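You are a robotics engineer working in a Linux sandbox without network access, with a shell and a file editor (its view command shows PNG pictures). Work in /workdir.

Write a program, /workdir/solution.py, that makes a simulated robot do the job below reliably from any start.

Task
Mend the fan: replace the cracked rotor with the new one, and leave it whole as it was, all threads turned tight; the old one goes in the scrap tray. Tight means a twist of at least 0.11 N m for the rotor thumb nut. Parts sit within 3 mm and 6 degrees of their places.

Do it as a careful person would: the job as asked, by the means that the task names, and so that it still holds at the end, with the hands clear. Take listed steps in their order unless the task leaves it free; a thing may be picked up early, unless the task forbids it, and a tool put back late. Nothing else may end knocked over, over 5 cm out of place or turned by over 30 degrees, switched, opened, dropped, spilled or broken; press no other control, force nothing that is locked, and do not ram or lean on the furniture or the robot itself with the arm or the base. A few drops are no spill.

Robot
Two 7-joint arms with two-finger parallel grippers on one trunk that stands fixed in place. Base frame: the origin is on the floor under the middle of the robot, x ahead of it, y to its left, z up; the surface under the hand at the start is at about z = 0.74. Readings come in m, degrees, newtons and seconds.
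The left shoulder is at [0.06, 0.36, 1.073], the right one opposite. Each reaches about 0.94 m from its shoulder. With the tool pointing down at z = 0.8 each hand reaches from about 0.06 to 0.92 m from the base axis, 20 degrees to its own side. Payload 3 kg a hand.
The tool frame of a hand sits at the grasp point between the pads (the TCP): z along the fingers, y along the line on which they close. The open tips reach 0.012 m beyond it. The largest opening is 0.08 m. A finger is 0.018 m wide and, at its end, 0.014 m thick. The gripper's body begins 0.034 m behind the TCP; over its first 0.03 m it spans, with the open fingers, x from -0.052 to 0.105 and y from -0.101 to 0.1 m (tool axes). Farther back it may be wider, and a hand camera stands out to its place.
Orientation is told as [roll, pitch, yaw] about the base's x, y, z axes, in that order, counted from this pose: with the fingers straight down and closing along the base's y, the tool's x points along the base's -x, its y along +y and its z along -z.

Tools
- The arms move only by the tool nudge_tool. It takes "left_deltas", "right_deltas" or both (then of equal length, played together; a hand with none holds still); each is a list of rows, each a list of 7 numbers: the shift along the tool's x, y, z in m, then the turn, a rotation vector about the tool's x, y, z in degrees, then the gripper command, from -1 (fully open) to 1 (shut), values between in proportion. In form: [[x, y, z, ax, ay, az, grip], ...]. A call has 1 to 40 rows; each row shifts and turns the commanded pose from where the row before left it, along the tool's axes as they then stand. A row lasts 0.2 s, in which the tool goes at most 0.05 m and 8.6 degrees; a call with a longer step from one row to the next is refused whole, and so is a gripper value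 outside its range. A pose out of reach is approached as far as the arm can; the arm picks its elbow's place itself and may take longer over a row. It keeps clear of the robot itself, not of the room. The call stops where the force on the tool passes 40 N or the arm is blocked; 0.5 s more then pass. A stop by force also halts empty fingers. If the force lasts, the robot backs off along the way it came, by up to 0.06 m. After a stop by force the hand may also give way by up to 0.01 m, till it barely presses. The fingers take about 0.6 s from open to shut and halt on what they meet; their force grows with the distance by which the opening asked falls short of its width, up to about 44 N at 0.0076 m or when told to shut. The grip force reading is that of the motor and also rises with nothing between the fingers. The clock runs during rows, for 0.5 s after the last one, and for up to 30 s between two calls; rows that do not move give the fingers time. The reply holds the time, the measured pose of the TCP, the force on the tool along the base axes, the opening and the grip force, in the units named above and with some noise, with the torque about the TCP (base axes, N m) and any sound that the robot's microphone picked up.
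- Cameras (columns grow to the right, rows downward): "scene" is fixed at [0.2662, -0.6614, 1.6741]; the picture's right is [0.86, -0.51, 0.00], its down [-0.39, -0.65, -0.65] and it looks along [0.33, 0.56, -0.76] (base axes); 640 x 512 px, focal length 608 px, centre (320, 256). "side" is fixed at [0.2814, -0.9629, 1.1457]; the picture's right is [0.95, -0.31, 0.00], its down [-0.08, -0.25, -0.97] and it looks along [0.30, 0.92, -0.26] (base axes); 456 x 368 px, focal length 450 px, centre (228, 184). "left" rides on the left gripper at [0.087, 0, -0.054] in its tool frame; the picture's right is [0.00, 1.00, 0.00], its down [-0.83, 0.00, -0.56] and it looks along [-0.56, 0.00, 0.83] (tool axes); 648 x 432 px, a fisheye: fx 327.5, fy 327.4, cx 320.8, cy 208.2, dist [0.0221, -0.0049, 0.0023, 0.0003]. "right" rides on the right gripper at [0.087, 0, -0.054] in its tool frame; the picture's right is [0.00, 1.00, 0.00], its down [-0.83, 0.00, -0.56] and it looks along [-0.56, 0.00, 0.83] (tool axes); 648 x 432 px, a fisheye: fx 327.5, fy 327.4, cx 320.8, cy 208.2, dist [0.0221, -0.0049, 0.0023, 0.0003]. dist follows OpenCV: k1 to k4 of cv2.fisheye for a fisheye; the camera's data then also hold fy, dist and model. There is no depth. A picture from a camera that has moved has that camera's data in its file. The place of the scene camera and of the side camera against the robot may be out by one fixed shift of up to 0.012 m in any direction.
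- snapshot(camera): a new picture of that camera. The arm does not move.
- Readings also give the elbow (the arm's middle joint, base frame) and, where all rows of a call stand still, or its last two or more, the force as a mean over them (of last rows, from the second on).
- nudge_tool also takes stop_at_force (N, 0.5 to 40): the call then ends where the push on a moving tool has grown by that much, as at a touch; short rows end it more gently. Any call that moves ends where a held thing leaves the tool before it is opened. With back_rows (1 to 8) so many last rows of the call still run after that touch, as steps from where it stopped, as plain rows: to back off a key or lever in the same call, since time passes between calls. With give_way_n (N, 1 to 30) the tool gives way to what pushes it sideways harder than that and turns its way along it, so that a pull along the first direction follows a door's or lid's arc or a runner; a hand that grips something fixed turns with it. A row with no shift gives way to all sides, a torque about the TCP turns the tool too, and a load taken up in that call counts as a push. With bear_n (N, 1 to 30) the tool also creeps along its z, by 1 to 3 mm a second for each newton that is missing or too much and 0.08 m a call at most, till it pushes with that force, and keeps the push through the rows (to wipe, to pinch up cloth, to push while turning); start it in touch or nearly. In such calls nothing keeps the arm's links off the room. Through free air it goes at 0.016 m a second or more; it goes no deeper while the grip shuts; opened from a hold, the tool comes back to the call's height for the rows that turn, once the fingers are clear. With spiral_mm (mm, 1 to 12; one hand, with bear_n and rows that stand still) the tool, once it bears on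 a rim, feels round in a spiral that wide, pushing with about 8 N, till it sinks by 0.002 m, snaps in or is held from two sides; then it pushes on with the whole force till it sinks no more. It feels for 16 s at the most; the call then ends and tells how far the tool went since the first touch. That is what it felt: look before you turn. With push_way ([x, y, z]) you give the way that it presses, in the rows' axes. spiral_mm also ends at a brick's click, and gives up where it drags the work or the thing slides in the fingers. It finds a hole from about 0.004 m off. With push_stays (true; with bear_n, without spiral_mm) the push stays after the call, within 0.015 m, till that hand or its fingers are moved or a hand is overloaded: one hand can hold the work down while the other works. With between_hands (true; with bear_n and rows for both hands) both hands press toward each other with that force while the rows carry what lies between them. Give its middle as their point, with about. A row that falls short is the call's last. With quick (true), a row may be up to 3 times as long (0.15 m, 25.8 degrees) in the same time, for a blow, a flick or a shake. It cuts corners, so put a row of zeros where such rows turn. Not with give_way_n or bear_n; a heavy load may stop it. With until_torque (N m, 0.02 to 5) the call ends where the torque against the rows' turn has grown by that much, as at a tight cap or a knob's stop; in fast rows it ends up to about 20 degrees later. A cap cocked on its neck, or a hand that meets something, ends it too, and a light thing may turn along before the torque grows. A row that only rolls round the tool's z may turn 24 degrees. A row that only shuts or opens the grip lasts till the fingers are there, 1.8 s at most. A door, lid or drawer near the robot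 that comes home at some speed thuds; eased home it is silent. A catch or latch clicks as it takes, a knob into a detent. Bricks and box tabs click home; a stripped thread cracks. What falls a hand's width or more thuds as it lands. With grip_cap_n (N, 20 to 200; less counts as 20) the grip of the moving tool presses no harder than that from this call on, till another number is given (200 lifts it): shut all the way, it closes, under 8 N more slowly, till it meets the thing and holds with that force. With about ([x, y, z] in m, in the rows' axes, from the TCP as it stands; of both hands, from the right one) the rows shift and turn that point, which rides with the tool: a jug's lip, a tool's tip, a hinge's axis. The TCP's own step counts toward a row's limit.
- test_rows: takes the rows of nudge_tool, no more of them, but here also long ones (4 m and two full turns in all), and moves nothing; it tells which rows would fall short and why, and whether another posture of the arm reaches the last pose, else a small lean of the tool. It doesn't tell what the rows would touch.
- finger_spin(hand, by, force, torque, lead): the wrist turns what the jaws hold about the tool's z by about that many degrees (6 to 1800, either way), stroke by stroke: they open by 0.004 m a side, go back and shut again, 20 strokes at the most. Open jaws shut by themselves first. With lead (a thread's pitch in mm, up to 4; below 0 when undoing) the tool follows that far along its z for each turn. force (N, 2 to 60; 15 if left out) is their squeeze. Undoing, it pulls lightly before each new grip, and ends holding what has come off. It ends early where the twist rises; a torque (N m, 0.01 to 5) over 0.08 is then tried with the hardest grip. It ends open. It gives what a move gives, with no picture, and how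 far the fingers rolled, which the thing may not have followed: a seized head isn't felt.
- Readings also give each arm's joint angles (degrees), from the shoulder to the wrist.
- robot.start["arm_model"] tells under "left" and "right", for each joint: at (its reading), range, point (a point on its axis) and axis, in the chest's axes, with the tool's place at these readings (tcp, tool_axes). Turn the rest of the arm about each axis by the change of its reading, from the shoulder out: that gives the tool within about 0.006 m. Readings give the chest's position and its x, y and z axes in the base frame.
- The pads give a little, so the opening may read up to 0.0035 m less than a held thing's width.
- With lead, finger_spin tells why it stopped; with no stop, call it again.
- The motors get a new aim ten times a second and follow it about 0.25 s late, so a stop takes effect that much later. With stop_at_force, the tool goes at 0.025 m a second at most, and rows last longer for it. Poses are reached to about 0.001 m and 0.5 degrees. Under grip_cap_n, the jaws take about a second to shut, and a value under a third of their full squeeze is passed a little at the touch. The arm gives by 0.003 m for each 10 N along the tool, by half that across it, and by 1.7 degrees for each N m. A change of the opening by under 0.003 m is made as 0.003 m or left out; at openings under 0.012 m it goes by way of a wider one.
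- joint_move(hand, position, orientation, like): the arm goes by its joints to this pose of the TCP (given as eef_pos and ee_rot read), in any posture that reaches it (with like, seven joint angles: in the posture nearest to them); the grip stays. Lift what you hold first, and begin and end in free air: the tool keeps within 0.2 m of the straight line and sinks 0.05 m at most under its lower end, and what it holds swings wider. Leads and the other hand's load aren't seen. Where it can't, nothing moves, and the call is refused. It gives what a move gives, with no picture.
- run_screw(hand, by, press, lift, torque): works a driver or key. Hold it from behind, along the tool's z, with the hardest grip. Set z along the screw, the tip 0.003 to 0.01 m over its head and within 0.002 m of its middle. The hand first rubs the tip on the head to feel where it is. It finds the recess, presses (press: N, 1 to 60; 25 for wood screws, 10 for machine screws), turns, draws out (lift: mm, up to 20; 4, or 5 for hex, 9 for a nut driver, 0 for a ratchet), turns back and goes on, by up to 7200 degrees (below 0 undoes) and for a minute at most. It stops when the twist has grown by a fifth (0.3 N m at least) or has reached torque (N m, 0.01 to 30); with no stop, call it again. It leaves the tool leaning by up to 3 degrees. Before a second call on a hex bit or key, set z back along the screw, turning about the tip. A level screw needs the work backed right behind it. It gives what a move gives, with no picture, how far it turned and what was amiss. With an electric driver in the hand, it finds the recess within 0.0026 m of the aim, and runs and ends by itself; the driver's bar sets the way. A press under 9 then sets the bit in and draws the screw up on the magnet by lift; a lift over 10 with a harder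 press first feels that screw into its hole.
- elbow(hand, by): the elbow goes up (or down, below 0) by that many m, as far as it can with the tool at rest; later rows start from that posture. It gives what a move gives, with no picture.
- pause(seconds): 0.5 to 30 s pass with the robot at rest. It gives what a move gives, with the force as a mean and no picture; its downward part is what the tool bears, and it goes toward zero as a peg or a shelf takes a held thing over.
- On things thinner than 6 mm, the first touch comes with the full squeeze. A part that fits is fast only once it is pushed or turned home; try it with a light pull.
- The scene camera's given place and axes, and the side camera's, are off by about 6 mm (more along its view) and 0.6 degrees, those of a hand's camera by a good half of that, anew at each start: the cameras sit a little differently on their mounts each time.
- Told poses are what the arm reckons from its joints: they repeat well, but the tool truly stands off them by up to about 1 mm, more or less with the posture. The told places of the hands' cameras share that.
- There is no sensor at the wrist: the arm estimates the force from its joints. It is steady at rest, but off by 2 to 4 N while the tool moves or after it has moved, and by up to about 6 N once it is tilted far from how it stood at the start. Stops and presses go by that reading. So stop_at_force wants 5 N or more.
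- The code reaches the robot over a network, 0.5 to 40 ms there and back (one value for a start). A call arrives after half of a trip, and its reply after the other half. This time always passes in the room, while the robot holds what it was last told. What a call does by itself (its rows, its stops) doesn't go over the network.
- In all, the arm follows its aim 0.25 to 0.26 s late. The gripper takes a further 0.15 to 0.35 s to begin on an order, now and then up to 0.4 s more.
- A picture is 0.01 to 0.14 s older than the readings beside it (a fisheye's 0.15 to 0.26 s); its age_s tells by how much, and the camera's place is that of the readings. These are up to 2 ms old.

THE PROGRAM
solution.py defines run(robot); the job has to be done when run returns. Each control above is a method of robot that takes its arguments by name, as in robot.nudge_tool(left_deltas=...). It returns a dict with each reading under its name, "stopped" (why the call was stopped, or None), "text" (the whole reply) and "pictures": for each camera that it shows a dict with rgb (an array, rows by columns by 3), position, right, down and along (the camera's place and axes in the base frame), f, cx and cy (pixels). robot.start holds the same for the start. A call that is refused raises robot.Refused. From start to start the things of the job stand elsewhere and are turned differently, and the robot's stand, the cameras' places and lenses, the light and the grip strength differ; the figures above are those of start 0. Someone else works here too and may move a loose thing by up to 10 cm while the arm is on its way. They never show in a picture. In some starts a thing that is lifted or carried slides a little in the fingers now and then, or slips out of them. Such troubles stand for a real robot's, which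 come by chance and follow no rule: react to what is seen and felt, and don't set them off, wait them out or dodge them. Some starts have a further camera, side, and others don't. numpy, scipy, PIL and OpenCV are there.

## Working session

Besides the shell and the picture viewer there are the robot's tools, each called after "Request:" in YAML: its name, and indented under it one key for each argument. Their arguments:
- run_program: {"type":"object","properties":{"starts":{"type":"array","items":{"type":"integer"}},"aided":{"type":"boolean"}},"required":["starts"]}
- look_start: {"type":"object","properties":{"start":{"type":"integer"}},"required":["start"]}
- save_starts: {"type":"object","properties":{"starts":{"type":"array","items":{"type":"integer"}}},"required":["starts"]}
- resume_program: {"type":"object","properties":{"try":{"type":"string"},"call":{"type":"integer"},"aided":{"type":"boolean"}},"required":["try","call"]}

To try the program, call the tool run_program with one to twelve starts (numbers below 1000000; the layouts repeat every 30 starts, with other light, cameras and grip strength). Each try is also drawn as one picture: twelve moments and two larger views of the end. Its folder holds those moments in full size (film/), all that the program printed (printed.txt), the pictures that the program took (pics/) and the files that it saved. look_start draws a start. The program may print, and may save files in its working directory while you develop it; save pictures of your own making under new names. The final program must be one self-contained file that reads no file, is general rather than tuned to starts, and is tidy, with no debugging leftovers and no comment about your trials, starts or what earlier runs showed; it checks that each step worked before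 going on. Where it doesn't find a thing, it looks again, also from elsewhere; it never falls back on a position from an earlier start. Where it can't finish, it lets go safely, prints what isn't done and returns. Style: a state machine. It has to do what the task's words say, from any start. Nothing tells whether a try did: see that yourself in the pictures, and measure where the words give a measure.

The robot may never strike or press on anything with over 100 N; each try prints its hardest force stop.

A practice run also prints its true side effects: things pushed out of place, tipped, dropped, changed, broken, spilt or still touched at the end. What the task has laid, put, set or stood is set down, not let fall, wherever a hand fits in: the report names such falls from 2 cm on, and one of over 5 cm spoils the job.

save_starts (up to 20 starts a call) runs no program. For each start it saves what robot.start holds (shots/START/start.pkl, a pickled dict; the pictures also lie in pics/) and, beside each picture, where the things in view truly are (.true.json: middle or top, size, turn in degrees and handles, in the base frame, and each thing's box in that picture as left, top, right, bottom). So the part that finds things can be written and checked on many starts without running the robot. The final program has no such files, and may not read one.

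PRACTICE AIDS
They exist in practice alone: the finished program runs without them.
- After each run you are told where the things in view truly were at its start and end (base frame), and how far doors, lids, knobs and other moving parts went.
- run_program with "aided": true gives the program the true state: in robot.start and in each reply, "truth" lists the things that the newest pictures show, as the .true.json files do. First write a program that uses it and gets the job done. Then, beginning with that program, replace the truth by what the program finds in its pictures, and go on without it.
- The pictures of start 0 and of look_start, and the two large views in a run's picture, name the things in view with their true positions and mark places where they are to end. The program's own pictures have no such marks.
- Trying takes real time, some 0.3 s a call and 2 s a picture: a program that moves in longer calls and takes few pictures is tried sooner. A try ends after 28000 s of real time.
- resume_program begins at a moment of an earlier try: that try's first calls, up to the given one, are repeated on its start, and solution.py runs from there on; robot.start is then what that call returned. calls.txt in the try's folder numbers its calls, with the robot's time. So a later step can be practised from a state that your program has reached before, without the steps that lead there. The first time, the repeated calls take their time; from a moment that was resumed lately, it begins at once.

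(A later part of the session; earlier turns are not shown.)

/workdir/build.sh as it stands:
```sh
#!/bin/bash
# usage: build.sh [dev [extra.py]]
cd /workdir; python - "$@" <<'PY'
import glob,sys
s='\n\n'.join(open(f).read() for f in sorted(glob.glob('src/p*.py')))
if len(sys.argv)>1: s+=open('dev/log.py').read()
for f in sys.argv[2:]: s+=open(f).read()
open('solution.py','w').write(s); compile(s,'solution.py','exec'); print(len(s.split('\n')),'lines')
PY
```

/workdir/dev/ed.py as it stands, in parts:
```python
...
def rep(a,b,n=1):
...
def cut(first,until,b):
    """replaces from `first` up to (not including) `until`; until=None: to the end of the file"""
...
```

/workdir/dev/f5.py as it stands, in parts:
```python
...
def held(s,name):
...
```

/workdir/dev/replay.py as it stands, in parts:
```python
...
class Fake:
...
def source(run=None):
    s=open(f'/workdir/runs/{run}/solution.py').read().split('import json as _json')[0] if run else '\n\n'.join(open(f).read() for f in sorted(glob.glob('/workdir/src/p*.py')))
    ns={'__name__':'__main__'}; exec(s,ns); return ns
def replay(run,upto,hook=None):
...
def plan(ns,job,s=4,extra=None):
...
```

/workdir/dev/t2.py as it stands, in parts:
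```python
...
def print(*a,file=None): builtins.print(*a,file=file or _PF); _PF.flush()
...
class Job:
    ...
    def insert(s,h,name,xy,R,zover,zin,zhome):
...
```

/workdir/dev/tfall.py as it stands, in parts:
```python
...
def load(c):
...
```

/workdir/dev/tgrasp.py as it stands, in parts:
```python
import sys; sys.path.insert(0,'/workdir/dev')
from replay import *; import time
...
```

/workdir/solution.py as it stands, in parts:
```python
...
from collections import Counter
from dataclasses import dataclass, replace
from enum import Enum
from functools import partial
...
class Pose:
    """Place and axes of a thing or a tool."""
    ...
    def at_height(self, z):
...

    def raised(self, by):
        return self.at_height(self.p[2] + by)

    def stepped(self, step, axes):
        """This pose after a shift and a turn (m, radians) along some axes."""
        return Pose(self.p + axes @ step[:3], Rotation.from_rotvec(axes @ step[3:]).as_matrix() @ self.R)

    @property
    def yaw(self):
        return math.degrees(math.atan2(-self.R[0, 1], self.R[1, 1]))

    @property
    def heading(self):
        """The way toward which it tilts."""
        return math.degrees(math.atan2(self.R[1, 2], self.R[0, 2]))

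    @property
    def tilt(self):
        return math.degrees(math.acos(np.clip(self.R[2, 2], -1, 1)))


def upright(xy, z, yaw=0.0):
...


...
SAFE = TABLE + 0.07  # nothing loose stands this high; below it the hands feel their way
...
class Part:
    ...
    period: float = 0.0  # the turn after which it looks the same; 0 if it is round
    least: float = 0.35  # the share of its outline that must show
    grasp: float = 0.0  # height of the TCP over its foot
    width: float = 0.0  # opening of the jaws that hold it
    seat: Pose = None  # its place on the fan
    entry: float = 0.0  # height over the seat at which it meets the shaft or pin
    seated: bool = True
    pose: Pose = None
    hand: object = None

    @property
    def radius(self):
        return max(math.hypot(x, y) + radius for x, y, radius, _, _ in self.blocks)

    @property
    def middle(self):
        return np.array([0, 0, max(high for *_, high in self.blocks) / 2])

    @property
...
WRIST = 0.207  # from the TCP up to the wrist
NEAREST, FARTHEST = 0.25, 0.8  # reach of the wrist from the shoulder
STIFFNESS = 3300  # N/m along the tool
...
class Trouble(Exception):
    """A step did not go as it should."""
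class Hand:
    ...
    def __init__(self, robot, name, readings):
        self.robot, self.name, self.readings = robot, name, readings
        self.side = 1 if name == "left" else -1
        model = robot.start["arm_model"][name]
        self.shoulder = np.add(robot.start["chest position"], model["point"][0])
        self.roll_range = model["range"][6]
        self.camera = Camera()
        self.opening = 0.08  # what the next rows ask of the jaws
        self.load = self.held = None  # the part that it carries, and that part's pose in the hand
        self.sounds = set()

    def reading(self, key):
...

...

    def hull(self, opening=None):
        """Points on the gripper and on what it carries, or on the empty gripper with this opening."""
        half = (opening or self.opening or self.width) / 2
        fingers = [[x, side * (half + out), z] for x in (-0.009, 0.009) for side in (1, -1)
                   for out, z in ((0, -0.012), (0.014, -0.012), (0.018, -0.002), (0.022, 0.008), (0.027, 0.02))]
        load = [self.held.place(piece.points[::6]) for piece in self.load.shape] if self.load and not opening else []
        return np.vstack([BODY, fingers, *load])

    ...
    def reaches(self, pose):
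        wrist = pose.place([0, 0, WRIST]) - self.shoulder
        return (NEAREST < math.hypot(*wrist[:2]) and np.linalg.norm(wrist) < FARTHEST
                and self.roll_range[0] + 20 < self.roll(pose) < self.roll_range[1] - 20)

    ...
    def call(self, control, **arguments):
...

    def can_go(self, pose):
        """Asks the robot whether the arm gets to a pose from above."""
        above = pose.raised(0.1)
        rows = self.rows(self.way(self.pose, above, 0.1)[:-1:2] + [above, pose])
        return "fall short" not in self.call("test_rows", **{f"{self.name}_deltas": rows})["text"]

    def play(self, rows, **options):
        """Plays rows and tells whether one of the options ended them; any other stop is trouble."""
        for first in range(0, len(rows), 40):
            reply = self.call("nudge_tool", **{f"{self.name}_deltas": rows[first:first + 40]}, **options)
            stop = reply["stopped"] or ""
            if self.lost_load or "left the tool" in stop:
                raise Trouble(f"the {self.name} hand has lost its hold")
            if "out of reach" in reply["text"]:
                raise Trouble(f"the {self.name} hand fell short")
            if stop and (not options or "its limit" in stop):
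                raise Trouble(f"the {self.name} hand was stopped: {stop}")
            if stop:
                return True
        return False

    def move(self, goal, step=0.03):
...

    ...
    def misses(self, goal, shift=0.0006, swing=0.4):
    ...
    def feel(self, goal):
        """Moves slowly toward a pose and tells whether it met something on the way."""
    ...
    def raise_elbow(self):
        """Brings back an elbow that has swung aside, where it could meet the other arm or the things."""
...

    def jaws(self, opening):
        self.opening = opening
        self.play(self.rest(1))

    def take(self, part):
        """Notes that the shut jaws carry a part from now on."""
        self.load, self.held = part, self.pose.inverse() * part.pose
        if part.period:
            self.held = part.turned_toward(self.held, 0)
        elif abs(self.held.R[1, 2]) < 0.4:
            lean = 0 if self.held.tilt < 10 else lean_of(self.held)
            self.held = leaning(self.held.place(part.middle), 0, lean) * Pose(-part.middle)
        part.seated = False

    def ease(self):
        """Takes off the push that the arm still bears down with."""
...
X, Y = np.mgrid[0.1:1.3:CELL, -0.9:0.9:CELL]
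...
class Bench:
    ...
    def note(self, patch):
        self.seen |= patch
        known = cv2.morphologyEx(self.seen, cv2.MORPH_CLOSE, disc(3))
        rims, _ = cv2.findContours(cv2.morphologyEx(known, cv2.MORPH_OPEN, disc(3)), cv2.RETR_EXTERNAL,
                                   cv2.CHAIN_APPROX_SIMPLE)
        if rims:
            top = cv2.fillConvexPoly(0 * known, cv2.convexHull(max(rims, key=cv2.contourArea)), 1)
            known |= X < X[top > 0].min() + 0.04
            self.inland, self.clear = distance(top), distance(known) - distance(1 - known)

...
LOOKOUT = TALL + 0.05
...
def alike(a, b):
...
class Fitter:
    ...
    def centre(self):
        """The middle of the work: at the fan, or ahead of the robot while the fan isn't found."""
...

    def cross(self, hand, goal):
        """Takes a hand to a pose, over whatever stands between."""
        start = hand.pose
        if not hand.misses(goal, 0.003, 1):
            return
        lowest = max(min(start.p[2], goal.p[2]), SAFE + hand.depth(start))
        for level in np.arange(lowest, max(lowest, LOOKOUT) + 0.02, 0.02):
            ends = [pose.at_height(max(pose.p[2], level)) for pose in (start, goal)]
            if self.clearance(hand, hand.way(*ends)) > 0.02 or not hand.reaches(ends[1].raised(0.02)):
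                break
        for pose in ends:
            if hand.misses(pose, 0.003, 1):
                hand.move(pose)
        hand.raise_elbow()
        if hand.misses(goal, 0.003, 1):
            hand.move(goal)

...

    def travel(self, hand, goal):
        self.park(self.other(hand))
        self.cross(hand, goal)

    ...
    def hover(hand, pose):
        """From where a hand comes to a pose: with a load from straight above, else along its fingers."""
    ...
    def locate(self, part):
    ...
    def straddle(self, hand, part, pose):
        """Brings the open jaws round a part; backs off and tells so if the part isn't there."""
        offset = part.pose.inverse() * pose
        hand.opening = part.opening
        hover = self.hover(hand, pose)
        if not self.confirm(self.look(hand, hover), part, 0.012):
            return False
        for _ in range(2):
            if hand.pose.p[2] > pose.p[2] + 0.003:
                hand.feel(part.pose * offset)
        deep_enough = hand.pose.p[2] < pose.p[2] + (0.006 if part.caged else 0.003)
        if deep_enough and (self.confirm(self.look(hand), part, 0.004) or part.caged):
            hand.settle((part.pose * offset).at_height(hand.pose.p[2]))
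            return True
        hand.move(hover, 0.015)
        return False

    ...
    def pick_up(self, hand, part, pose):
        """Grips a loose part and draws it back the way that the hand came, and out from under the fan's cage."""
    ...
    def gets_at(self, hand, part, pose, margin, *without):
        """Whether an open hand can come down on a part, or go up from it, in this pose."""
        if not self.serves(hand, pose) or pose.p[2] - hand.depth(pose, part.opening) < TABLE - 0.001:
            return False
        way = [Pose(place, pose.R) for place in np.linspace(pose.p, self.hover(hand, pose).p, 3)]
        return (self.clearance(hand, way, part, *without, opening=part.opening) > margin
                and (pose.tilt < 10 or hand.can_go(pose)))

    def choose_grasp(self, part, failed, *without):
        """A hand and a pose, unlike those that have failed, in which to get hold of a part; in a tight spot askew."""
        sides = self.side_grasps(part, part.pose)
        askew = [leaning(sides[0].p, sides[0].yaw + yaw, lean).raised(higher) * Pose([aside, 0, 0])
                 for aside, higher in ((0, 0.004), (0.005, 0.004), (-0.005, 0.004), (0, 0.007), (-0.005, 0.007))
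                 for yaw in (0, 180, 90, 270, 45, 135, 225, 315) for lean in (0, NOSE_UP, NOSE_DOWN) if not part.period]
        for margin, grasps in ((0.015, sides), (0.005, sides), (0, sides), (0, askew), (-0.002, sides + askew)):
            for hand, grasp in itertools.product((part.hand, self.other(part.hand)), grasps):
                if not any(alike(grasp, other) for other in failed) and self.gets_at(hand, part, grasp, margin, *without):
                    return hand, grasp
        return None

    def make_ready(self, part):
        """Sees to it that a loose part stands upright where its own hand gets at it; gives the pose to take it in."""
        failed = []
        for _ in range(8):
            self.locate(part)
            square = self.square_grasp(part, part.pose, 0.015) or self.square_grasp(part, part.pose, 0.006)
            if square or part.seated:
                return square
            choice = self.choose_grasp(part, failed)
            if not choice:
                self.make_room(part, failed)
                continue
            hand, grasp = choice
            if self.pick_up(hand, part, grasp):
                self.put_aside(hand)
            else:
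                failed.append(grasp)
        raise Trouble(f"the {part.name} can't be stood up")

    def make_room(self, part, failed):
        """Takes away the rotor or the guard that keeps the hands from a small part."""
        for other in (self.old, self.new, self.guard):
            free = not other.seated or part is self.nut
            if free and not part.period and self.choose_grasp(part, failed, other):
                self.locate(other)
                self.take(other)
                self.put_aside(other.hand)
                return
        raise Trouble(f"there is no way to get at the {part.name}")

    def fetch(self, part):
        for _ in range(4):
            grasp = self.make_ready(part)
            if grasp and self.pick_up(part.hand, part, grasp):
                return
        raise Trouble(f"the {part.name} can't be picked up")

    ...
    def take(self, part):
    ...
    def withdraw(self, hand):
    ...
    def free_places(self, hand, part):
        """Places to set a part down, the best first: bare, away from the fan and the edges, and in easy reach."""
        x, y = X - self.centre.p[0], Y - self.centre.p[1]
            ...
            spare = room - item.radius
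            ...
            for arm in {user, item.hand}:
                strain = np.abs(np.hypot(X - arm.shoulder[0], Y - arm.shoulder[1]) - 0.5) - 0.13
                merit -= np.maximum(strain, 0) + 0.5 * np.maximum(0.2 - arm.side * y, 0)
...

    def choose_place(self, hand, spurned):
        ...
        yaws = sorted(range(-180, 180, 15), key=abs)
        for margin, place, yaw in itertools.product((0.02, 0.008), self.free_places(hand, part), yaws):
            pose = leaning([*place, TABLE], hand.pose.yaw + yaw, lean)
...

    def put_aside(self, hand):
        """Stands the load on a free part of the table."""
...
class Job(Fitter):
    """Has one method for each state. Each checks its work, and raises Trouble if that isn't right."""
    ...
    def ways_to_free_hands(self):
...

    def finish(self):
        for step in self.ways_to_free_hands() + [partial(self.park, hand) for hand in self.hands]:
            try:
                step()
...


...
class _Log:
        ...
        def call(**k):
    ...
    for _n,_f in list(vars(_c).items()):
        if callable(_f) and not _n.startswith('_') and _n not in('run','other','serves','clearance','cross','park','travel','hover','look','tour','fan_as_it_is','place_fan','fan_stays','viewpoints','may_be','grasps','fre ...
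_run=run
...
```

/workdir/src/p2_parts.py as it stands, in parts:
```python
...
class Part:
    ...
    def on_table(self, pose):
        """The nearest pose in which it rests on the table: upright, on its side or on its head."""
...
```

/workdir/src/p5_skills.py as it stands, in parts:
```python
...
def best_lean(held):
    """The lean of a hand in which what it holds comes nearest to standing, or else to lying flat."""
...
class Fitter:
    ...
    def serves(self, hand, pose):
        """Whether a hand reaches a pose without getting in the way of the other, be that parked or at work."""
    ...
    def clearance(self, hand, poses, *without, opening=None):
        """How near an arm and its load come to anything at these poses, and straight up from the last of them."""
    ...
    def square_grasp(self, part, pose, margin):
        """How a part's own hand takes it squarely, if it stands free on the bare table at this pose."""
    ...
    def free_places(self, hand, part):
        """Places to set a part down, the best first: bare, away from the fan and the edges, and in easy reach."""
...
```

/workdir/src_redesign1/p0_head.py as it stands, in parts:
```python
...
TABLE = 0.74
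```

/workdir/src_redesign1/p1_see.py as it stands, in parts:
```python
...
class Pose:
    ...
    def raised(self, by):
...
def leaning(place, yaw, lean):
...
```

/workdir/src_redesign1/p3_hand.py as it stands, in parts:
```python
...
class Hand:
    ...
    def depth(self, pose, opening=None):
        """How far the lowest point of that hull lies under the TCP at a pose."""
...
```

```bash
cd /workdir; n=$(grep -n "no room" runs/031_start22/log.txt | head -1 | cut -d: -f1); sed -n "$((n-8)),$((n))p" runs/031_start22/log.txt | cut -c1-260; cd dev; cat > /tmp/r22.py <<'EOF'
import sys; sys.path.insert(0,'/workdir/dev')
from replay import *
ns,job,robot=replay('031_start22',347); globals().update({k:v for k,v in ns.items() if not k.startswith('__')})
h=job.hands[0]; print(h.load and h.load.name, h.held.p, h.held.tilt, best_lean(h.held))
pl=job.free_places(h,h.load); print(len(pl),pl[:5])
cv2.imwrite('/tmp/plan.png',plan(ns,job,extra=pl[:20]))
for place in pl[:3]:
  for yaw in (0,90,180,270):
    pose=leaning([*place,TABLE],yaw,best_lean(h.held)); pose=pose.raised(h.depth(pose))
    print(place,yaw,job.serves(h,pose),pose.p[2]-h.depth(pose,h.load.opening),job.clearance(h,[pose],opening=0.06), job.square_grasp(h.load,h.load.on_table(pose*h.held),0.008) is not None, h.load.on_table(pose*h.held).p)
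EOF
python /tmp/r22.py; python - <<'EOF'
import json,glob,numpy as np
for d in sorted(glob.glob('/workdir/runs/028_*')):
    L=[json.loads(l) for l in open(d+'/log.jsonl')]
    print(d[-7:],*[ (h[0],np.abs([r[h+'_joint angles'] for r in L if h+'_joint angles' in r]).max(0)[[2,3,4]].round().tolist()) for h in('left','right')], sum(r['call']=='elbow' for r in L))
EOF
```

```text
> 357 test_ right=(3, [0.0749, -0.2333, 0.0899, -6.3973, -0.1101, 13.5674], 1.0) 
! 357 every row is in reach
> 358 test_ right=(3, [0.0589, -0.2392, 0.0823, -12.7946, -0.1096, 27.1348], 1.0) 
! 358 every row is in reach
> 359 test_ right=(4, [0.0292, -0.2451, 0.0683, -19.1919, -0.1096, 40.7022], 1.0) 
! 359 every row is in reach
> 360 test_ right=(3, [0.0621, -0.2484, 0.0839, -12.7946, -0.1096, 27.1348], 1.0) 
! 360 every row is in reach
#   choose_place TROUBLE there is no room for the cracked rotor 
start27 ('l', [60.0, 174.0, 54.0]) ('r', [34.0, 160.0, 22.0]) 4
start30 ('l', [39.0, 153.0, 18.0]) ('r', [60.0, 156.0, 24.0]) 1
start31 ('l', [39.0, 148.0, 22.0]) ('r', [66.0, 141.0, 30.0]) 1
start32 ('l', [43.0, 157.0, 29.0]) ('r', [44.0, 164.0, 26.0]) 1
start33 ('l', [39.0, 165.0, 36.0]) ('r', [62.0, 165.0, 27.0]) 2
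start34 ('l', [38.0, 163.0, 32.0]) ('r', [61.0, 169.0, 25.0]) 4
start35 ('l', [35.0, 164.0, 18.0]) ('r', [48.0, 157.0, 28.0]) 2
start36 ('l', [48.0, 154.0, 21.0]) ('r', [61.0, 155.0, 26.0]) 1
start37 ('l', [52.0, 159.0, 26.0]) ('r', [83.0, 167.0, 36.0]) 3
start38 ('l', [42.0, 160.0, 26.0]) ('r', [71.0, 171.0, 30.0]) 3
start39 ('l', [43.0, 162.0, 37.0]) ('r', [62.0, 166.0, 36.0]) 6
start40 ('l', [40.0, 160.0, 23.0]) ('r', [79.0, 170.0, 28.0]) 5Traceback (most recent call last):
  File "/tmp/r22.py", line 3, in <module>
    ns,job,robot=replay('031_start22',347); globals().update({k:v for k,v in ns.items() if not k.startswith('__')})
                 ~~~~~~^^^^^^^^^^^^^^^^^^^
  File "/workdir/dev/replay.py", line 34, in replay
    try: job.run()
         ~~~~~~~^^
  File "<string>", line 1438, in run
  File "<string>", line 1473, in pull_clips
  File "<string>", line 1468, in remove
  File "<string>", line 1345, in put_aside
  File "<string>", line 924, in travel
  File "<string>", line 911, in cross
  File "<string>", line 706, in move
  File "<string>", line 693, in play
  File "<string>", line 676, in call
  File "/workdir/dev/replay.py", line 16, in call
    s.n+=1; r=dict(s.by[s.n]); assert r['call']==name,(s.n,r['call'],name)
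                                      ^^^^^^^^^^^^^^^
AssertionError: (127, 'pause', 'nudge_tool')
```

```bash
cd /workdir/dev; cat >> replay.py <<'EOF'
def replay_full(run,upto):
    """replays a run with its dev wrappers (forced drops too)"""
    os.makedirs('/tmp/rp',exist_ok=True); cwd=os.getcwd(); os.chdir('/tmp/rp')
    ns={'__name__':'__main__'}; exec(open(f'/workdir/runs/{run}/solution.py').read(),ns); robot=Fake(run,upto); keep={}
    init=ns['Job'].__init__
    def spy(s,r): init(s,r); keep['job']=s
    ns['Job'].__init__=spy; ns['_LOG']=ns['_Log'](robot)
    try: ns['_run'](ns['_LOG'])
    except Stop: pass
    os.chdir(cwd); return ns,keep['job'],robot
EOF
sed -i 's/=replay(/=replay_full(/' /tmp/r22.py; python /tmp/r22.py
```

```text
DROP left clip at r 0.12 z 0.91 -> [0.611, 0.168, 0.897] r 0.12 tilt 0
Trouble trying to pull the clips off: the left hand has lost its hold.
DROP cracked rotor at r 0.34 z 0.90 -> [0.546, -0.274, 0.761] r 0.34 tilt 0
Trouble trying to lay the cracked rotor in the scrap tray: the right hand has lost its hold.
cracked rotor [ 0.01500722 -0.000644   -0.03284126] 25.189735359830202 25.189735359022258
160 [[ 0.53 -0.5 ]
 [ 0.74 -0.3 ]
 [ 0.73 -0.36]
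 [ 0.74 -0.35]
 [ 0.73 -0.38]]
[ 0.53 -0.5 ] 0 True 0.7614161662166677 -0.0014474315870186072 False [ 0.52960228 -0.50064394  0.74      ]
[ 0.53 -0.5 ] 90 True 0.7614161662166677 -0.006875 False [ 0.53064394 -0.50039772  0.74      ]
[ 0.53 -0.5 ] 180 False 0.7614161662166677 -0.009374999944120645 False [ 0.53039772 -0.49935606  0.74      ]
[ 0.53 -0.5 ] 270 True 0.7614161662166677 -0.0043750000558793545 False [ 0.52935606 -0.49960228  0.74      ]
[ 0.74 -0.3 ] 0 True 0.7614161662166677 -0.009374999944120645 False [ 0.73960228 -0.30064394  0.74      ]
[ 0.74 -0.3 ] 90 True 0.7614161662166677 -0.0037499999161809683 False [ 0.74064394 -0.30039772  0.74      ]
[ 0.74 -0.3 ] 180 True 0.7614161662166677 0.0 False [ 0.74039772 -0.29935606  0.74      ]
[ 0.74 -0.3 ] 270 True 0.7614161662166677 -0.0037499999161809683 True [ 0.73935606 -0.29960228  0.74      ]
[ 0.73 -0.36] 0 True 0.7614161662166677 -0.006875 False [ 0.72960228 -0.36064394  0.74      ]
[ 0.73 -0.36] 90 True 0.7614161662166677 -0.0024999999441206455 False [ 0.73064394 -0.36039772  0.74      ]
[ 0.73 -0.36] 180 True 0.7614161662166677 -0.0006250003725290299 False [ 0.73039772 -0.35935606  0.74      ]
[ 0.73 -0.36] 270 True 0.7614161662166677 -0.0024999999441206455 True [ 0.72935606 -0.35960228  0.74      ]
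```

View /tmp/plan.png

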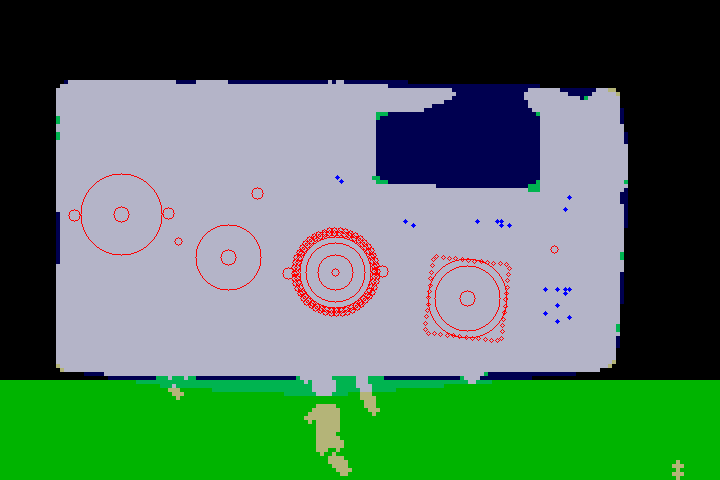

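```bash
cd /workdir/dev; cat > /tmp/e3.py <<'EOF'
import sys; sys.path.insert(0,'/workdir/dev')
from ed import *
rep('''            known |= X < X[top > 0].min() + 0.04
''','''            widths = known.sum(1)
            known |= X < X[widths > widths.max() / 2].min() + 0.04
''')
rep('NEAREST, FARTHEST = 0.25, 0.8 ','NEAREST, FARTHEST = 0.31, 0.8 ')
rep('''        wrist = pose.place([0, 0, WRIST]) - self.shoulder
        return (NEAREST < math.hypot(*wrist[:2]) and np.linalg.norm(wrist) < FARTHEST
''','''        return (NEAREST < np.linalg.norm(pose.place([0, 0, WRIST]) - self.shoulder) < FARTHEST
''')
rep('''        self.roll_range = model["range"][6]
''','''        self.roll_range = model["range"][6]
        self.posture = list(self.reading("joint angles"))
''')
rep('''    def hull(self, opening=None):
''','''    @property
    def twisted(self):
        """Whether the upper arm or the forearm has rolled so far that joints will soon be at their ends."""
        joints = self.reading("joint angles")
        return max(abs(joints[2]), abs(joints[4])) > 80

    def hull(self, opening=None):
''')
cut('    def can_go(self, pose):','    def play(','''    def can_go(self, hover, pose):
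        """Asks the robot whether the arm gets to a pose by way of another over it."""
        rows = self.rows(self.way(self.pose, hover.raised(0.05), 0.1)[:-1:2] + [hover.raised(0.05), hover, pose])
        return "fall short" not in self.call("test_rows", **{f"{self.name}_deltas": rows})["text"]

''')
rep('''    def jaws(self, opening):
''','''    def untwist(self, place):
        """Goes up as far as it can, and on by its joints to a place in free air and its first posture."""
        with suppress(Trouble):
            self.move(self.pose.at_height(place[2]))
        self.call("joint_move", hand=self.name, position=place.tolist(), orientation=[0, 0, 0], like=self.posture)

    def jaws(self, opening):
''')
rep('from dataclasses import dataclass, replace\n','from contextlib import suppress\nfrom dataclasses import dataclass, field, replace\n')
cut('    def cross(self, hand, goal):','    def travel(','''    def home(self, hand):
        x, y, _ = self.centre.p
        return upright((min(x, 0.5), y + 0.48 * hand.side), LOOKOUT)

    def cross(self, hand, goal):
        """Takes a hand to a pose, over whatever stands between."""
        if not hand.misses(goal, 0.003, 1):
            return
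        if hand.twisted:
            hand.untwist(self.home(hand).p)
        start = hand.pose
        lowest = max(min(start.p[2], goal.p[2]), SAFE + hand.depth(start))
        for level in np.arange(lowest, max(lowest, LOOKOUT) + 0.01, 0.01):
            ends = [pose.at_height(max(pose.p[2], level)) for pose in (start, goal)]
            if self.clearance(hand, hand.way(*ends)) > 0.015 or not hand.reaches(ends[1].raised(0.01)):
                break
        for pose in ends:
            if hand.misses(pose, 0.003, 1):
                hand.move(pose)
        hand.raise_elbow()
        if hand.misses(goal, 0.003, 1):
            hand.move(goal)

    def park(self, hand):
        """Takes a hand out of the way, unless it holds something."""
        if hand.opening:
            self.cross(hand, self.home(hand))

''')
rep('''        if not self.serves(hand, pose) or pose.p[2] - hand.depth(pose, part.opening) < TABLE - 0.001:
            return False
        way = [Pose(place, pose.R) for place in np.linspace(pose.p, self.hover(hand, pose).p, 3)]
        return (self.clearance(hand, way, part, *without, opening=part.opening) > margin
                and (pose.tilt < 10 or hand.can_go(pose)))
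''','''        hover = self.hover(hand, pose)
        way = [pose, Pose((pose.p + hover.p) / 2, pose.R), hover]
        return (self.serves(hand, pose) and hand.reaches(hover)
                and pose.p[2] - hand.depth(pose, part.opening) > TABLE - 0.001
                and self.clearance(hand, way, part, *without, opening=part.opening) > margin
                and (pose.tilt < 10 or hand.can_go(hover, pose)))
''')
rep('''    def choose_grasp(self, part, failed, *without):
        """A hand and a pose, unlike those that have failed, in which to get hold of a part; in a tight spot askew."""
''','''    def choose_grasp(self, part, *without):
        """A hand and a pose, unlike those tried, in which to get hold of a part; in a tight spot askew."""
''')
rep('''                if not any(alike(grasp, other) for other in failed) and self.gets_at(hand, part, grasp, margin, *without):
''','''                fresh = not any(alike(grasp, other) for other in part.tried)
                if fresh and self.gets_at(hand, part, grasp, margin, *without):
''')
cut('    def make_ready(self, part):','    def fetch','''    def make_ready(self, part):
        """Sees to it that a loose part stands upright where its own hand gets at it; gives the pose to take it in."""
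        for _ in range(8):
            self.locate(part)
            square = self.square_grasp(part, part.pose, 0.015) or self.square_grasp(part, part.pose, 0.006)
            if square or part.seated:
                return square
            choice = self.choose_grasp(part)
            if not choice:
                self.make_room(part)
                continue
            hand, grasp = choice
            part.tried.append(grasp)
            if self.pick_up(hand, part, grasp):
                self.put_aside(hand)
        raise Trouble(f"the {part.name} can't be stood up")

    def make_room(self, part):
        """Takes away the rotor or the guard that keeps the hands from a small part."""
        for other in (self.old, self.new, self.guard):
            free = not other.seated or part is self.nut
            if free and not part.period and self.choose_grasp(part, other):
                self.locate(other)
                self.take(other)
                self.put_aside(other.hand)
                return
        part.tried.clear()
        raise Trouble(f"there is no way to get at the {part.name}")

''')
rep('''        part.seated = False

    def ease''','''        part.seated, part.tried = False, []

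    def ease''')
rep('''    hand: object = None
''','''    hand: object = None
    tried: list = field(default_factory=list)  # poses in which a hand has come for it since it was last held
''')
rep('arm.shoulder[1]) - 0.5) - 0.13','arm.shoulder[1]) - 0.53) - 0.1')
rep('itertools.product((0.02, 0.008), self.free_places','itertools.product((0.02, 0.008, -0.002), self.free_places')
rep('''    def finish(self):
        for step in self.ways_to_free_hands() + [partial(self.park, hand) for hand in self.hands]:
''','''    def retire(self, hand):
        """Parks a hand; a load for which no place was found is first stood on whatever lies under it."""
        if hand.load:
            hand.feel(hand.pose.at_height(TABLE))
            self.withdraw(hand)
        self.park(hand)

    def finish(self):
        for step in self.ways_to_free_hands() + [partial(self.retire, hand) for hand in self.hands]:
''')
rep("'cross','park',","'cross','park','home',")
EOF
python /tmp/e3.py; cd /workdir; cat > /tmp/jm.py <<'EOF'

def run(robot):
    job=Job(robot); h=job.hands[1]; print(h.posture, h.reading('joint angles'), h.twisted)
    t=robot.start['time_s']; h.posture=[10.8,-5.8,5,122,0.7,63.7,15.5]
    with suppress(Trouble): h.move(h.pose.at_height(LOOKOUT))
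    print(h.pose.p,h.reading('joint angles'))
    r=h.call("joint_move", hand=h.name, position=[0.5,0.48,LOOKOUT], orientation=[0, 0, 0], like=h.posture); print(r['text'][:900], r['time_s']-t)
    h.move(upright((0.5,0.2),1.0)); print(h.pose.p,h.reading('joint angles'),h.width)
EOF
./build.sh; cat /tmp/jm.py >> solution.py; sed -i 's/model = robot.start\["arm_model"\]\[name\]/model = {"point":[[0.06,0.36*self.side,0]],"range":[[-209,119]]*7}/' solution.py
```

```text
1687 lines
```

Request:
resume_program:
  try: "031_start24"
  call: 484
  aided: true

```text
start 24: the program ran to its end; ended at 885 s after 3 calls; force stops 0; side effects: tfan nut on the floor; picture: runs/032_start24/film.png
truly, at the start (base frame, m): new rotor middle [0.451, 0.254, 0.757], turned -78.0 degrees; fan guard middle [0.51, 0.0, 0.912], turned -90.0 degrees; rotor thumb nut middle [0.51, 0.0, 0.904], turned -90.0 degrees; guard clip middle [0.51, 0.118, 0.897], turned -90.0 degrees; guard clip middle [0.51, -0.118, 0.897], turned -90.0 degrees; cracked rotor middle [0.51, -0.006, 0.877], turned -90.0 degrees; tfan scrap top [0.498, -0.304, 0.744], turned -73.0 degrees; table fan middle [0.51, 0.0, 0.823], turned -90.0 degrees; scrap tray middle [0.498, -0.304, 0.751], turned -73.0 degrees
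truly, at the end (base frame, m): new rotor middle [0.451, 0.254, 0.757], turned -78.0 degrees; fan guard middle [0.689, 0.38, 0.769], turned -90.0 degrees; rotor thumb nut middle [-0.247, 0.581, 0.01], turned 137.0 degrees; guard clip middle [0.472, 0.49, 0.75], turned -90.0 degrees; guard clip middle [0.621, -0.49, 0.75], turned -164.0 degrees; cracked rotor middle [0.49, -0.556, 0.757], turned -90.0 degrees; tfan scrap top [0.498, -0.304, 0.744], turned -73.0 degrees; table fan middle [0.511, 0.0, 0.823], turned -90.0 degrees; scrap tray middle [0.498, -0.304, 0.751], turned -73.0 degrees; leaflet middle [0.813, -0.397, 0.873], turned -84.0 degrees
[117.7, -9.9, -115.4, 142.9, 162.9, -32.8, -70.6] [117.7, -9.9, -115.4, 142.9, 162.9, -32.8, -70.6] True
[0.3628 0.3775 0.8981] [115.6, -8.9, -114.0, 143.0, 164.7, -32.7, -72.7]
time_s: 881.9
left_eef_pos: [0.4997, 0.4809, 1.0601]
left_ee_rot: [0.2, 0.0, 0.0]
left_wrist_force: [1.3, -1.4, -0.2]
left_moment: [0.15, 0.09, -0.2]
left_gripper_width: 0.0801
left_finger_force: 0.1
left_joint angles: [6.8, -16.0, -21.1, 136.7, -6.9, 58.5, -9.9]
left_elbow: [0.05, 0.3908, 1.3979]
right_eef_pos: [0.5, -0.4798, 1.0602]
right_ee_rot: [0.0, 0.0, 0.0]
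right_wrist_force: [-1.2, -0.5, -1.4]
right_moment: [-0.08, -0.33, 0.09]
right_gripper_width: 0.0594
right_finger_force: 0.1
right_joint angles: [-8.2, -15.0, -6.7, 136.7, -2.0, 58.2, -13.6]
right_elbow: [0.056, -0.369, 1.3991]
chest position: [-0.0, 0.0, 1.0729]
chest axes: [[1.0, 0.0, 0.0], [0.0, 1.0, 0.0], [0.0, 0.0, 1.0]] 5.899999999999977
[0.4999 0.2003 1.0012] [20.1, -8.4, -0.2, 139.4, 0.3, 48.8, 19.8] 0.0801
```

```bash
cd /workdir; ./build.sh dev
```

```text
1773 lines
```

Request:
run_program:
  starts: [41,42,43,44,45,46,47,48,49,50,51,52]
  aided: true

```text
start 41: the program ran to its end; ended at 1078 s after 576 calls; force stops 0; side effects: none; picture: runs/033_start41/film.png
truly, at the start (base frame, m): new rotor middle [0.653, 0.33, 0.757], turned -73.0 degrees; fan guard middle [0.56, 0.0, 0.912], turned -90.0 degrees; rotor thumb nut middle [0.56, 0.0, 0.904], turned -90.0 degrees; guard clip middle [0.56, 0.118, 0.897], turned -90.0 degrees; guard clip middle [0.56, -0.118, 0.897], turned -90.0 degrees; cracked rotor middle [0.56, -0.006, 0.877], turned -90.0 degrees; tfan scrap top [0.57, -0.32, 0.744], turned -111.0 degrees; leaflet middle [0.84, -0.272, 0.873], turned -93.0 degrees; table fan middle [0.56, 0.0, 0.823], turned -90.0 degrees; scrap tray middle [0.57, -0.32, 0.751], turned -111.0 degrees
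truly, at the end (base frame, m): new rotor middle [0.561, -0.005, 0.877], turned -94.0 degrees; fan guard middle [0.561, 0.001, 0.912], turned -94.0 degrees; rotor thumb nut middle [0.561, 0.001, 0.904], turned -122.0 degrees; guard clip middle [0.57, 0.119, 0.897], turned -95.0 degrees; guard clip middle [0.553, -0.116, 0.897], turned -68.0 degrees; cracked rotor middle [0.57, -0.327, 0.761], turned -90.0 degrees; tfan scrap top [0.57, -0.32, 0.744], turned -111.0 degrees; scrap tray middle [0.57, -0.32, 0.751], turned -111.0 degrees
The fan is mended.
calls 576 pics 131 t 1077.6 cpu 53

start 42: the program ran to its end; ended at 1107 s after 605 calls; force stops 0; side effects: none; picture: runs/033_start42/film.png
truly, at the start (base frame, m): new rotor middle [0.549, 0.297, 0.757], turned 127.0 degrees; fan guard middle [0.51, 0.0, 0.912], turned -90.0 degrees; rotor thumb nut middle [0.51, 0.0, 0.904], turned -90.0 degrees; guard clip middle [0.51, 0.118, 0.897], turned -90.0 degrees; guard clip middle [0.51, -0.118, 0.897], turned -90.0 degrees; cracked rotor middle [0.51, -0.006, 0.877], turned -90.0 degrees; tfan scrap top [0.422, -0.33, 0.744], turned -53.0 degrees; leaflet middle [0.775, -0.33, 0.873], turned -87.0 degrees; scrap tray middle [0.422, -0.33, 0.751], turned -53.0 degrees; table fan middle [0.51, 0.0, 0.823], turned -90.0 degrees
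truly, at the end (base frame, m): new rotor middle [0.508, 0.003, 0.877], turned 147.0 degrees; fan guard middle [0.512, -0.001, 0.912], turned -93.0 degrees; rotor thumb nut middle [0.513, 0.0, 0.904], turned -92.0 degrees; guard clip middle [0.518, 0.118, 0.897], turned -92.0 degrees; guard clip middle [0.507, -0.118, 0.897], turned -92.0 degrees; cracked rotor middle [0.421, -0.337, 0.761], turned -91.0 degrees; tfan scrap top [0.422, -0.33, 0.744], turned -53.0 degrees; scrap tray middle [0.422, -0.33, 0.751], turned -53.0 degrees; leaflet middle [0.775, -0.33, 0.873], turned -87.0 degrees
Trouble trying to lay the cracked rotor in the scrap tray: the cracked rotor can't be gripped on the fan.
The fan is mended.
calls 605 pics 139 t 1107.0 cpu 69

start 43: the program ran to its end; ended at 1143 s after 628 calls; force stops 0; side effects: none; picture: runs/033_start43/film.png
truly, at the start (base frame, m): new rotor middle [0.521, 0.344, 0.757], turned -177.0 degrees; fan guard middle [0.56, 0.0, 0.912], turned -90.0 degrees; rotor thumb nut middle [0.56, 0.0, 0.904], turned -90.0 degrees; guard clip middle [0.56, 0.118, 0.897], turned -90.0 degrees; guard clip middle [0.56, -0.118, 0.897], turned -90.0 degrees; cracked rotor middle [0.56, -0.006, 0.877], turned -90.0 degrees; tfan scrap top [0.525, -0.294, 0.744], turned -60.0 degrees; table fan middle [0.56, 0.0, 0.823], turned -90.0 degrees; scrap tray middle [0.525, -0.294, 0.751], turned -60.0 degrees
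truly, at the end (base frame, m): new rotor middle [0.557, 0.003, 0.877], turned 148.0 degrees; fan guard middle [0.562, 0.001, 0.912], turned -92.0 degrees; rotor thumb nut middle [0.562, 0.0, 0.904], turned -87.0 degrees; guard clip middle [0.566, 0.118, 0.897], turned -108.0 degrees; guard clip middle [0.558, -0.118, 0.897], turned -70.0 degrees; cracked rotor middle [0.524, -0.301, 0.761], turned -90.0 degrees; tfan scrap top [0.525, -0.294, 0.744], turned -60.0 degrees; scrap tray middle [0.525, -0.294, 0.751], turned -60.0 degrees; leaflet middle [0.877, -0.398, 0.873], turned -93.0 degrees
Trouble trying to put the new rotor on: the left hand has lost its hold.
Trouble trying to screw the thumb nut on: the left hand has lost its hold.
The fan is mended.
calls 628 pics 144 t 1143.1 cpu 77

start 44: the program ran to its end; ended at 1164 s after 650 calls; force stops 0; side effects: none; picture: runs/033_start44/film.png
truly, at the start (base frame, m): new rotor middle [0.639, 0.285, 0.757], turned -94.0 degrees; fan guard middle [0.56, 0.0, 0.912], turned -90.0 degrees; rotor thumb nut middle [0.56, 0.0, 0.904], turned -90.0 degrees; guard clip middle [0.56, 0.118, 0.897], turned -90.0 degrees; guard clip middle [0.56, -0.118, 0.897], turned -90.0 degrees; cracked rotor middle [0.56, -0.006, 0.877], turned -90.0 degrees; tfan scrap top [0.531, -0.291, 0.744], turned -73.0 degrees; table fan middle [0.56, 0.0, 0.823], turned -90.0 degrees; scrap tray middle [0.531, -0.291, 0.751], turned -73.0 degrees; leaflet middle [0.843, -0.315, 0.873], turned -84.0 degrees
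truly, at the end (base frame, m): new rotor middle [0.562, -0.006, 0.877], turned -94.0 degrees; fan guard middle [0.561, 0.001, 0.912], turned -94.0 degrees; rotor thumb nut middle [0.562, 0.0, 0.904], turned -98.0 degrees; guard clip middle [0.57, 0.118, 0.897], turned -108.0 degrees; guard clip middle [0.554, -0.117, 0.897], turned -94.0 degrees; cracked rotor middle [0.533, -0.299, 0.761], turned -90.0 degrees; tfan scrap top [0.531, -0.291, 0.744], turned -73.0 degrees; scrap tray middle [0.531, -0.291, 0.751], turned -73.0 degrees; leaflet middle [0.843, -0.315, 0.873], turned -84.0 degrees
Trouble trying to push the clips on: the left hand has lost its hold.
The fan is mended.
calls 650 pics 147 t 1164.2 cpu 62

start 45: the program ran to its end; ended at 1300 s after 744 calls; force stops 0; side effects: none; picture: runs/033_start45/film.png
truly, at the start (base frame, m): new rotor middle [0.585, 0.27, 0.757], turned 105.0 degrees; fan guard middle [0.51, -0.1, 0.912], turned -90.0 degrees; rotor thumb nut middle [0.51, -0.1, 0.904], turned -90.0 degrees; guard clip middle [0.51, 0.018, 0.897], turned -90.0 degrees; guard clip middle [0.51, -0.218, 0.897], turned -90.0 degrees; cracked rotor middle [0.51, -0.107, 0.877], turned -90.0 degrees; tfan scrap top [0.554, -0.357, 0.744], turned -83.0 degrees; scrap tray middle [0.554, -0.357, 0.751], turned -83.0 degrees; table fan middle [0.51, -0.1, 0.823], turned -90.0 degrees; leaflet middle [0.8, -0.337, 0.873], turned -95.0 degrees
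truly, at the end (base frame, m): new rotor middle [0.506, -0.096, 0.877], turned 146.0 degrees; fan guard middle [0.511, -0.101, 0.912], turned -94.0 degrees; rotor thumb nut middle [0.511, -0.1, 0.904], turned -113.0 degrees; guard clip middle [0.52, 0.018, 0.897], turned -95.0 degrees; guard clip middle [0.503, -0.218, 0.897], turned -121.0 degrees; cracked rotor middle [0.555, -0.365, 0.761], turned -90.0 degrees; tfan scrap top [0.554, -0.357, 0.744], turned -83.0 degrees; scrap tray middle [0.554, -0.357, 0.751], turned -83.0 degrees; leaflet middle [0.8, -0.337, 0.873], turned -95.0 degrees
Trouble trying to pull the clips off: the right hand has lost its hold.
Trouble trying to lift the guard off: the left hand has lost its hold.
Trouble trying to screw the thumb nut on: the left hand has lost its hold.
Trouble trying to put the guard on: the left hand has lost its hold.
The fan is mended.
calls 744 pics 168 t 1300.0 cpu 98

start 46: the program ran to its end; ended at 1008 s after 536 calls; force stops 0; side effects: none; picture: runs/033_start46/film.png
truly, at the start (base frame, m): new rotor middle [0.485, 0.269, 0.757], turned -11.0 degrees; fan guard middle [0.56, 0.0, 0.912], turned -90.0 degrees; rotor thumb nut middle [0.56, 0.0, 0.904], turned -90.0 degrees; guard clip middle [0.56, 0.118, 0.897], turned -90.0 degrees; guard clip middle [0.56, -0.118, 0.897], turned -90.0 degrees; cracked rotor middle [0.56, -0.007, 0.877], turned -90.0 degrees; tfan scrap top [0.467, -0.265, 0.744], turned -86.0 degrees; table fan middle [0.56, 0.0, 0.823], turned -90.0 degrees; scrap tray middle [0.467, -0.265, 0.751], turned -86.0 degrees; leaflet middle [0.865, -0.291, 0.873], turned -93.0 degrees
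truly, at the end (base frame, m): new rotor middle [0.566, 0.003, 0.877], turned 27.0 degrees; fan guard middle [0.561, 0.001, 0.912], turned -93.0 degrees; rotor thumb nut middle [0.561, 0.0, 0.904], turned -95.0 degrees; guard clip middle [0.567, 0.118, 0.897], turned -94.0 degrees; guard clip middle [0.555, -0.118, 0.897], turned -92.0 degrees; cracked rotor middle [0.468, -0.273, 0.761], turned -90.0 degrees; tfan scrap top [0.467, -0.265, 0.744], turned -86.0 degrees; scrap tray middle [0.467, -0.265, 0.751], turned -86.0 degrees
The fan is mended.
calls 536 pics 116 t 1007.9 cpu 51

start 47: the program ran to its end; ended at 1029 s after 553 calls; force stops 0; side effects: none; picture: runs/033_start47/film.png
truly, at the start (base frame, m): new rotor middle [0.498, 0.309, 0.757], turned 79.0 degrees; fan guard middle [0.46, 0.0, 0.912], turned -90.0 degrees; rotor thumb nut middle [0.46, 0.0, 0.904], turned -90.0 degrees; guard clip middle [0.46, 0.118, 0.897], turned -90.0 degrees; guard clip middle [0.46, -0.118, 0.897], turned -90.0 degrees; cracked rotor middle [0.46, -0.006, 0.877], turned -90.0 degrees; tfan scrap top [0.444, -0.275, 0.744], turned -84.0 degrees; leaflet middle [0.747, -0.39, 0.873], turned -83.0 degrees; table fan middle [0.46, 0.0, 0.823], turned -90.0 degrees; scrap tray middle [0.444, -0.275, 0.751], turned -84.0 degrees
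truly, at the end (base frame, m): new rotor middle [0.468, 0.004, 0.877], turned 25.0 degrees; fan guard middle [0.463, 0.002, 0.912], turned -95.0 degrees; rotor thumb nut middle [0.462, 0.001, 0.904], turned -99.0 degrees; guard clip middle [0.474, 0.119, 0.897], turned -98.0 degrees; guard clip middle [0.451, -0.116, 0.897], turned -73.0 degrees; cracked rotor middle [0.443, -0.283, 0.761], turned -90.0 degrees; tfan scrap top [0.444, -0.275, 0.744], turned -84.0 degrees; leaflet middle [0.747, -0.39, 0.873], turned -83.0 degrees; scrap tray middle [0.444, -0.275, 0.751], turned -84.0 degrees
The fan is mended.
calls 553 pics 122 t 1029.0 cpu 51

start 48: the program ran to its end; ended at 1031 s after 567 calls; force stops 0; side effects: none; picture: runs/033_start48/film.png
truly, at the start (base frame, m): new rotor middle [0.507, 0.291, 0.757], turned -92.0 degrees; fan guard middle [0.46, 0.0, 0.912], turned -90.0 degrees; rotor thumb nut middle [0.46, 0.0, 0.904], turned -90.0 degrees; guard clip middle [0.46, 0.118, 0.897], turned -90.0 degrees; guard clip middle [0.46, -0.118, 0.897], turned -90.0 degrees; cracked rotor middle [0.46, -0.007, 0.877], turned -90.0 degrees; tfan scrap top [0.448, -0.331, 0.744], turned -94.0 degrees; leaflet middle [0.801, -0.308, 0.873], turned -88.0 degrees; table fan middle [0.46, 0.0, 0.823], turned -90.0 degrees; scrap tray middle [0.448, -0.331, 0.751], turned -94.0 degrees
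truly, at the end (base frame, m): new rotor middle [0.461, -0.007, 0.877], turned -92.0 degrees; fan guard middle [0.461, 0.0, 0.912], turned -92.0 degrees; rotor thumb nut middle [0.462, 0.0, 0.904], turned -118.0 degrees; guard clip middle [0.465, 0.118, 0.897], turned -91.0 degrees; guard clip middle [0.458, -0.118, 0.897], turned -90.0 degrees; cracked rotor middle [0.45, -0.339, 0.761], turned -90.0 degrees; tfan scrap top [0.448, -0.331, 0.744], turned -94.0 degrees; scrap tray middle [0.448, -0.331, 0.751], turned -94.0 degrees; leaflet middle [0.801, -0.308, 0.873], turned -88.0 degrees
The fan is mended.
calls 567 pics 127 t 1030.8 cpu 52

start 49: the program ran to its end; ended at 1097 s after 585 calls; force stops 0; side effects: none; picture: runs/033_start49/film.png
truly, at the start (base frame, m): new rotor middle [0.39, 0.264, 0.757], turned 90.0 degrees; fan guard middle [0.46, 0.0, 0.912], turned -90.0 degrees; rotor thumb nut middle [0.46, 0.0, 0.904], turned -90.0 degrees; guard clip middle [0.46, 0.118, 0.897], turned -90.0 degrees; guard clip middle [0.46, -0.118, 0.897], turned -90.0 degrees; cracked rotor middle [0.46, -0.007, 0.877], turned -90.0 degrees; tfan scrap top [0.442, -0.312, 0.744], turned -106.0 degrees; leaflet middle [0.773, -0.267, 0.873], turned -81.0 degrees; table fan middle [0.46, 0.0, 0.823], turned -90.0 degrees; scrap tray middle [0.442, -0.312, 0.751], turned -106.0 degrees
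truly, at the end (base frame, m): new rotor middle [0.457, 0.004, 0.877], turned 146.0 degrees; fan guard middle [0.463, 0.001, 0.912], turned -94.0 degrees; rotor thumb nut middle [0.463, 0.001, 0.904], turned -101.0 degrees; guard clip middle [0.471, 0.119, 0.897], turned -120.0 degrees; guard clip middle [0.454, -0.117, 0.897], turned -67.0 degrees; cracked rotor middle [0.443, -0.32, 0.761], turned -90.0 degrees; tfan scrap top [0.442, -0.312, 0.744], turned -106.0 degrees; scrap tray middle [0.442, -0.312, 0.751], turned -106.0 degrees; leaflet middle [0.773, -0.267, 0.873], turned -81.0 degrees
Trouble trying to lift the guard off: the left hand has lost its hold.
The fan is mended.
calls 585 pics 132 t 1097.5 cpu 64

start 50: the program ran to its end; ended at 1126 s after 602 calls; force stops 0; side effects: none; picture: runs/033_start50/film.png
truly, at the start (base frame, m): new rotor middle [0.617, 0.342, 0.757], turned -16.0 degrees; fan guard middle [0.56, 0.0, 0.912], turned -90.0 degrees; rotor thumb nut middle [0.56, 0.0, 0.904], turned -90.0 degrees; guard clip middle [0.56, 0.118, 0.897], turned -90.0 degrees; guard clip middle [0.56, -0.118, 0.897], turned -90.0 degrees; cracked rotor middle [0.56, -0.007, 0.877], turned -90.0 degrees; tfan scrap top [0.57, -0.306, 0.744], turned -76.0 degrees; scrap tray middle [0.57, -0.306, 0.751], turned -76.0 degrees; leaflet middle [0.816, -0.183, 0.873], turned -90.0 degrees; table fan middle [0.56, 0.0, 0.823], turned -90.0 degrees
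truly, at the end (base frame, m): new rotor middle [0.569, 0.004, 0.877], turned 28.0 degrees; fan guard middle [0.563, 0.001, 0.912], turned -92.0 degrees; rotor thumb nut middle [0.562, 0.001, 0.904], turned -110.0 degrees; guard clip middle [0.567, 0.119, 0.897], turned -93.0 degrees; guard clip middle [0.557, -0.117, 0.897], turned -92.0 degrees; cracked rotor middle [0.57, -0.314, 0.761], turned -93.0 degrees; tfan scrap top [0.57, -0.306, 0.744], turned -76.0 degrees; scrap tray middle [0.57, -0.306, 0.751], turned -76.0 degrees
The fan is mended.
calls 602 pics 135 t 1126.2 cpu 66

start 51: the program ran to its end; ended at 1120 s after 631 calls; force stops 0; side effects: none; picture: runs/033_start51/film.png
truly, at the start (base frame, m): new rotor middle [0.598, 0.25, 0.757], turned -67.0 degrees; fan guard middle [0.51, -0.05, 0.912], turned -90.0 degrees; rotor thumb nut middle [0.51, -0.05, 0.904], turned -90.0 degrees; guard clip middle [0.51, 0.068, 0.897], turned -90.0 degrees; guard clip middle [0.51, -0.168, 0.897], turned -90.0 degrees; cracked rotor middle [0.51, -0.057, 0.877], turned -90.0 degrees; tfan scrap top [0.519, -0.341, 0.744], turned -92.0 degrees; scrap tray middle [0.519, -0.341, 0.751], turned -92.0 degrees; leaflet middle [0.795, -0.423, 0.873], turned -87.0 degrees; table fan middle [0.51, -0.05, 0.823], turned -90.0 degrees
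truly, at the end (base frame, m): new rotor middle [0.511, -0.057, 0.877], turned -94.0 degrees; fan guard middle [0.51, -0.051, 0.912], turned -94.0 degrees; rotor thumb nut middle [0.511, -0.051, 0.904], turned -163.0 degrees; guard clip middle [0.519, 0.067, 0.897], turned -111.0 degrees; guard clip middle [0.502, -0.168, 0.897], turned -95.0 degrees; cracked rotor middle [0.52, -0.349, 0.761], turned -90.0 degrees; tfan scrap top [0.519, -0.341, 0.744], turned -92.0 degrees; scrap tray middle [0.519, -0.341, 0.751], turned -92.0 degrees; leaflet middle [0.795, -0.423, 0.873], turned -87.0 degrees
Trouble trying to put the new rotor on: the left hand has lost its hold.
Trouble trying to screw the thumb nut on: the left hand has lost its hold.
The fan is mended.
calls 631 pics 145 t 1120.4 cpu 73

start 52: the program ran to its end; ended at 1092 s after 593 calls; force stops 0; side effects: none; picture: runs/033_start52/film.png
truly, at the start (base frame, m): new rotor middle [0.647, 0.33, 0.757], turned 132.0 degrees; fan guard middle [0.61, 0.05, 0.912], turned -90.0 degrees; rotor thumb nut middle [0.61, 0.05, 0.904], turned -90.0 degrees; guard clip middle [0.61, 0.168, 0.897], turned -90.0 degrees; guard clip middle [0.61, -0.068, 0.897], turned -90.0 degrees; cracked rotor middle [0.61, 0.044, 0.877], turned -90.0 degrees; tfan scrap top [0.546, -0.273, 0.744], turned -96.0 degrees; table fan middle [0.61, 0.05, 0.823], turned -90.0 degrees; scrap tray middle [0.546, -0.273, 0.751], turned -96.0 degrees
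truly, at the end (base frame, m): new rotor middle [0.608, 0.053, 0.877], turned 148.0 degrees; fan guard middle [0.613, 0.051, 0.912], turned -93.0 degrees; rotor thumb nut middle [0.613, 0.05, 0.904], turned -113.0 degrees; guard clip middle [0.619, 0.168, 0.897], turned -93.0 degrees; guard clip middle [0.607, -0.067, 0.897], turned -93.0 degrees; cracked rotor middle [0.548, -0.281, 0.761], turned -90.0 degrees; tfan scrap top [0.546, -0.273, 0.744], turned -96.0 degrees; scrap tray middle [0.546, -0.273, 0.751], turned -96.0 degrees
The fan is mended.
calls 593 pics 131 t 1092.2 cpu 53
```

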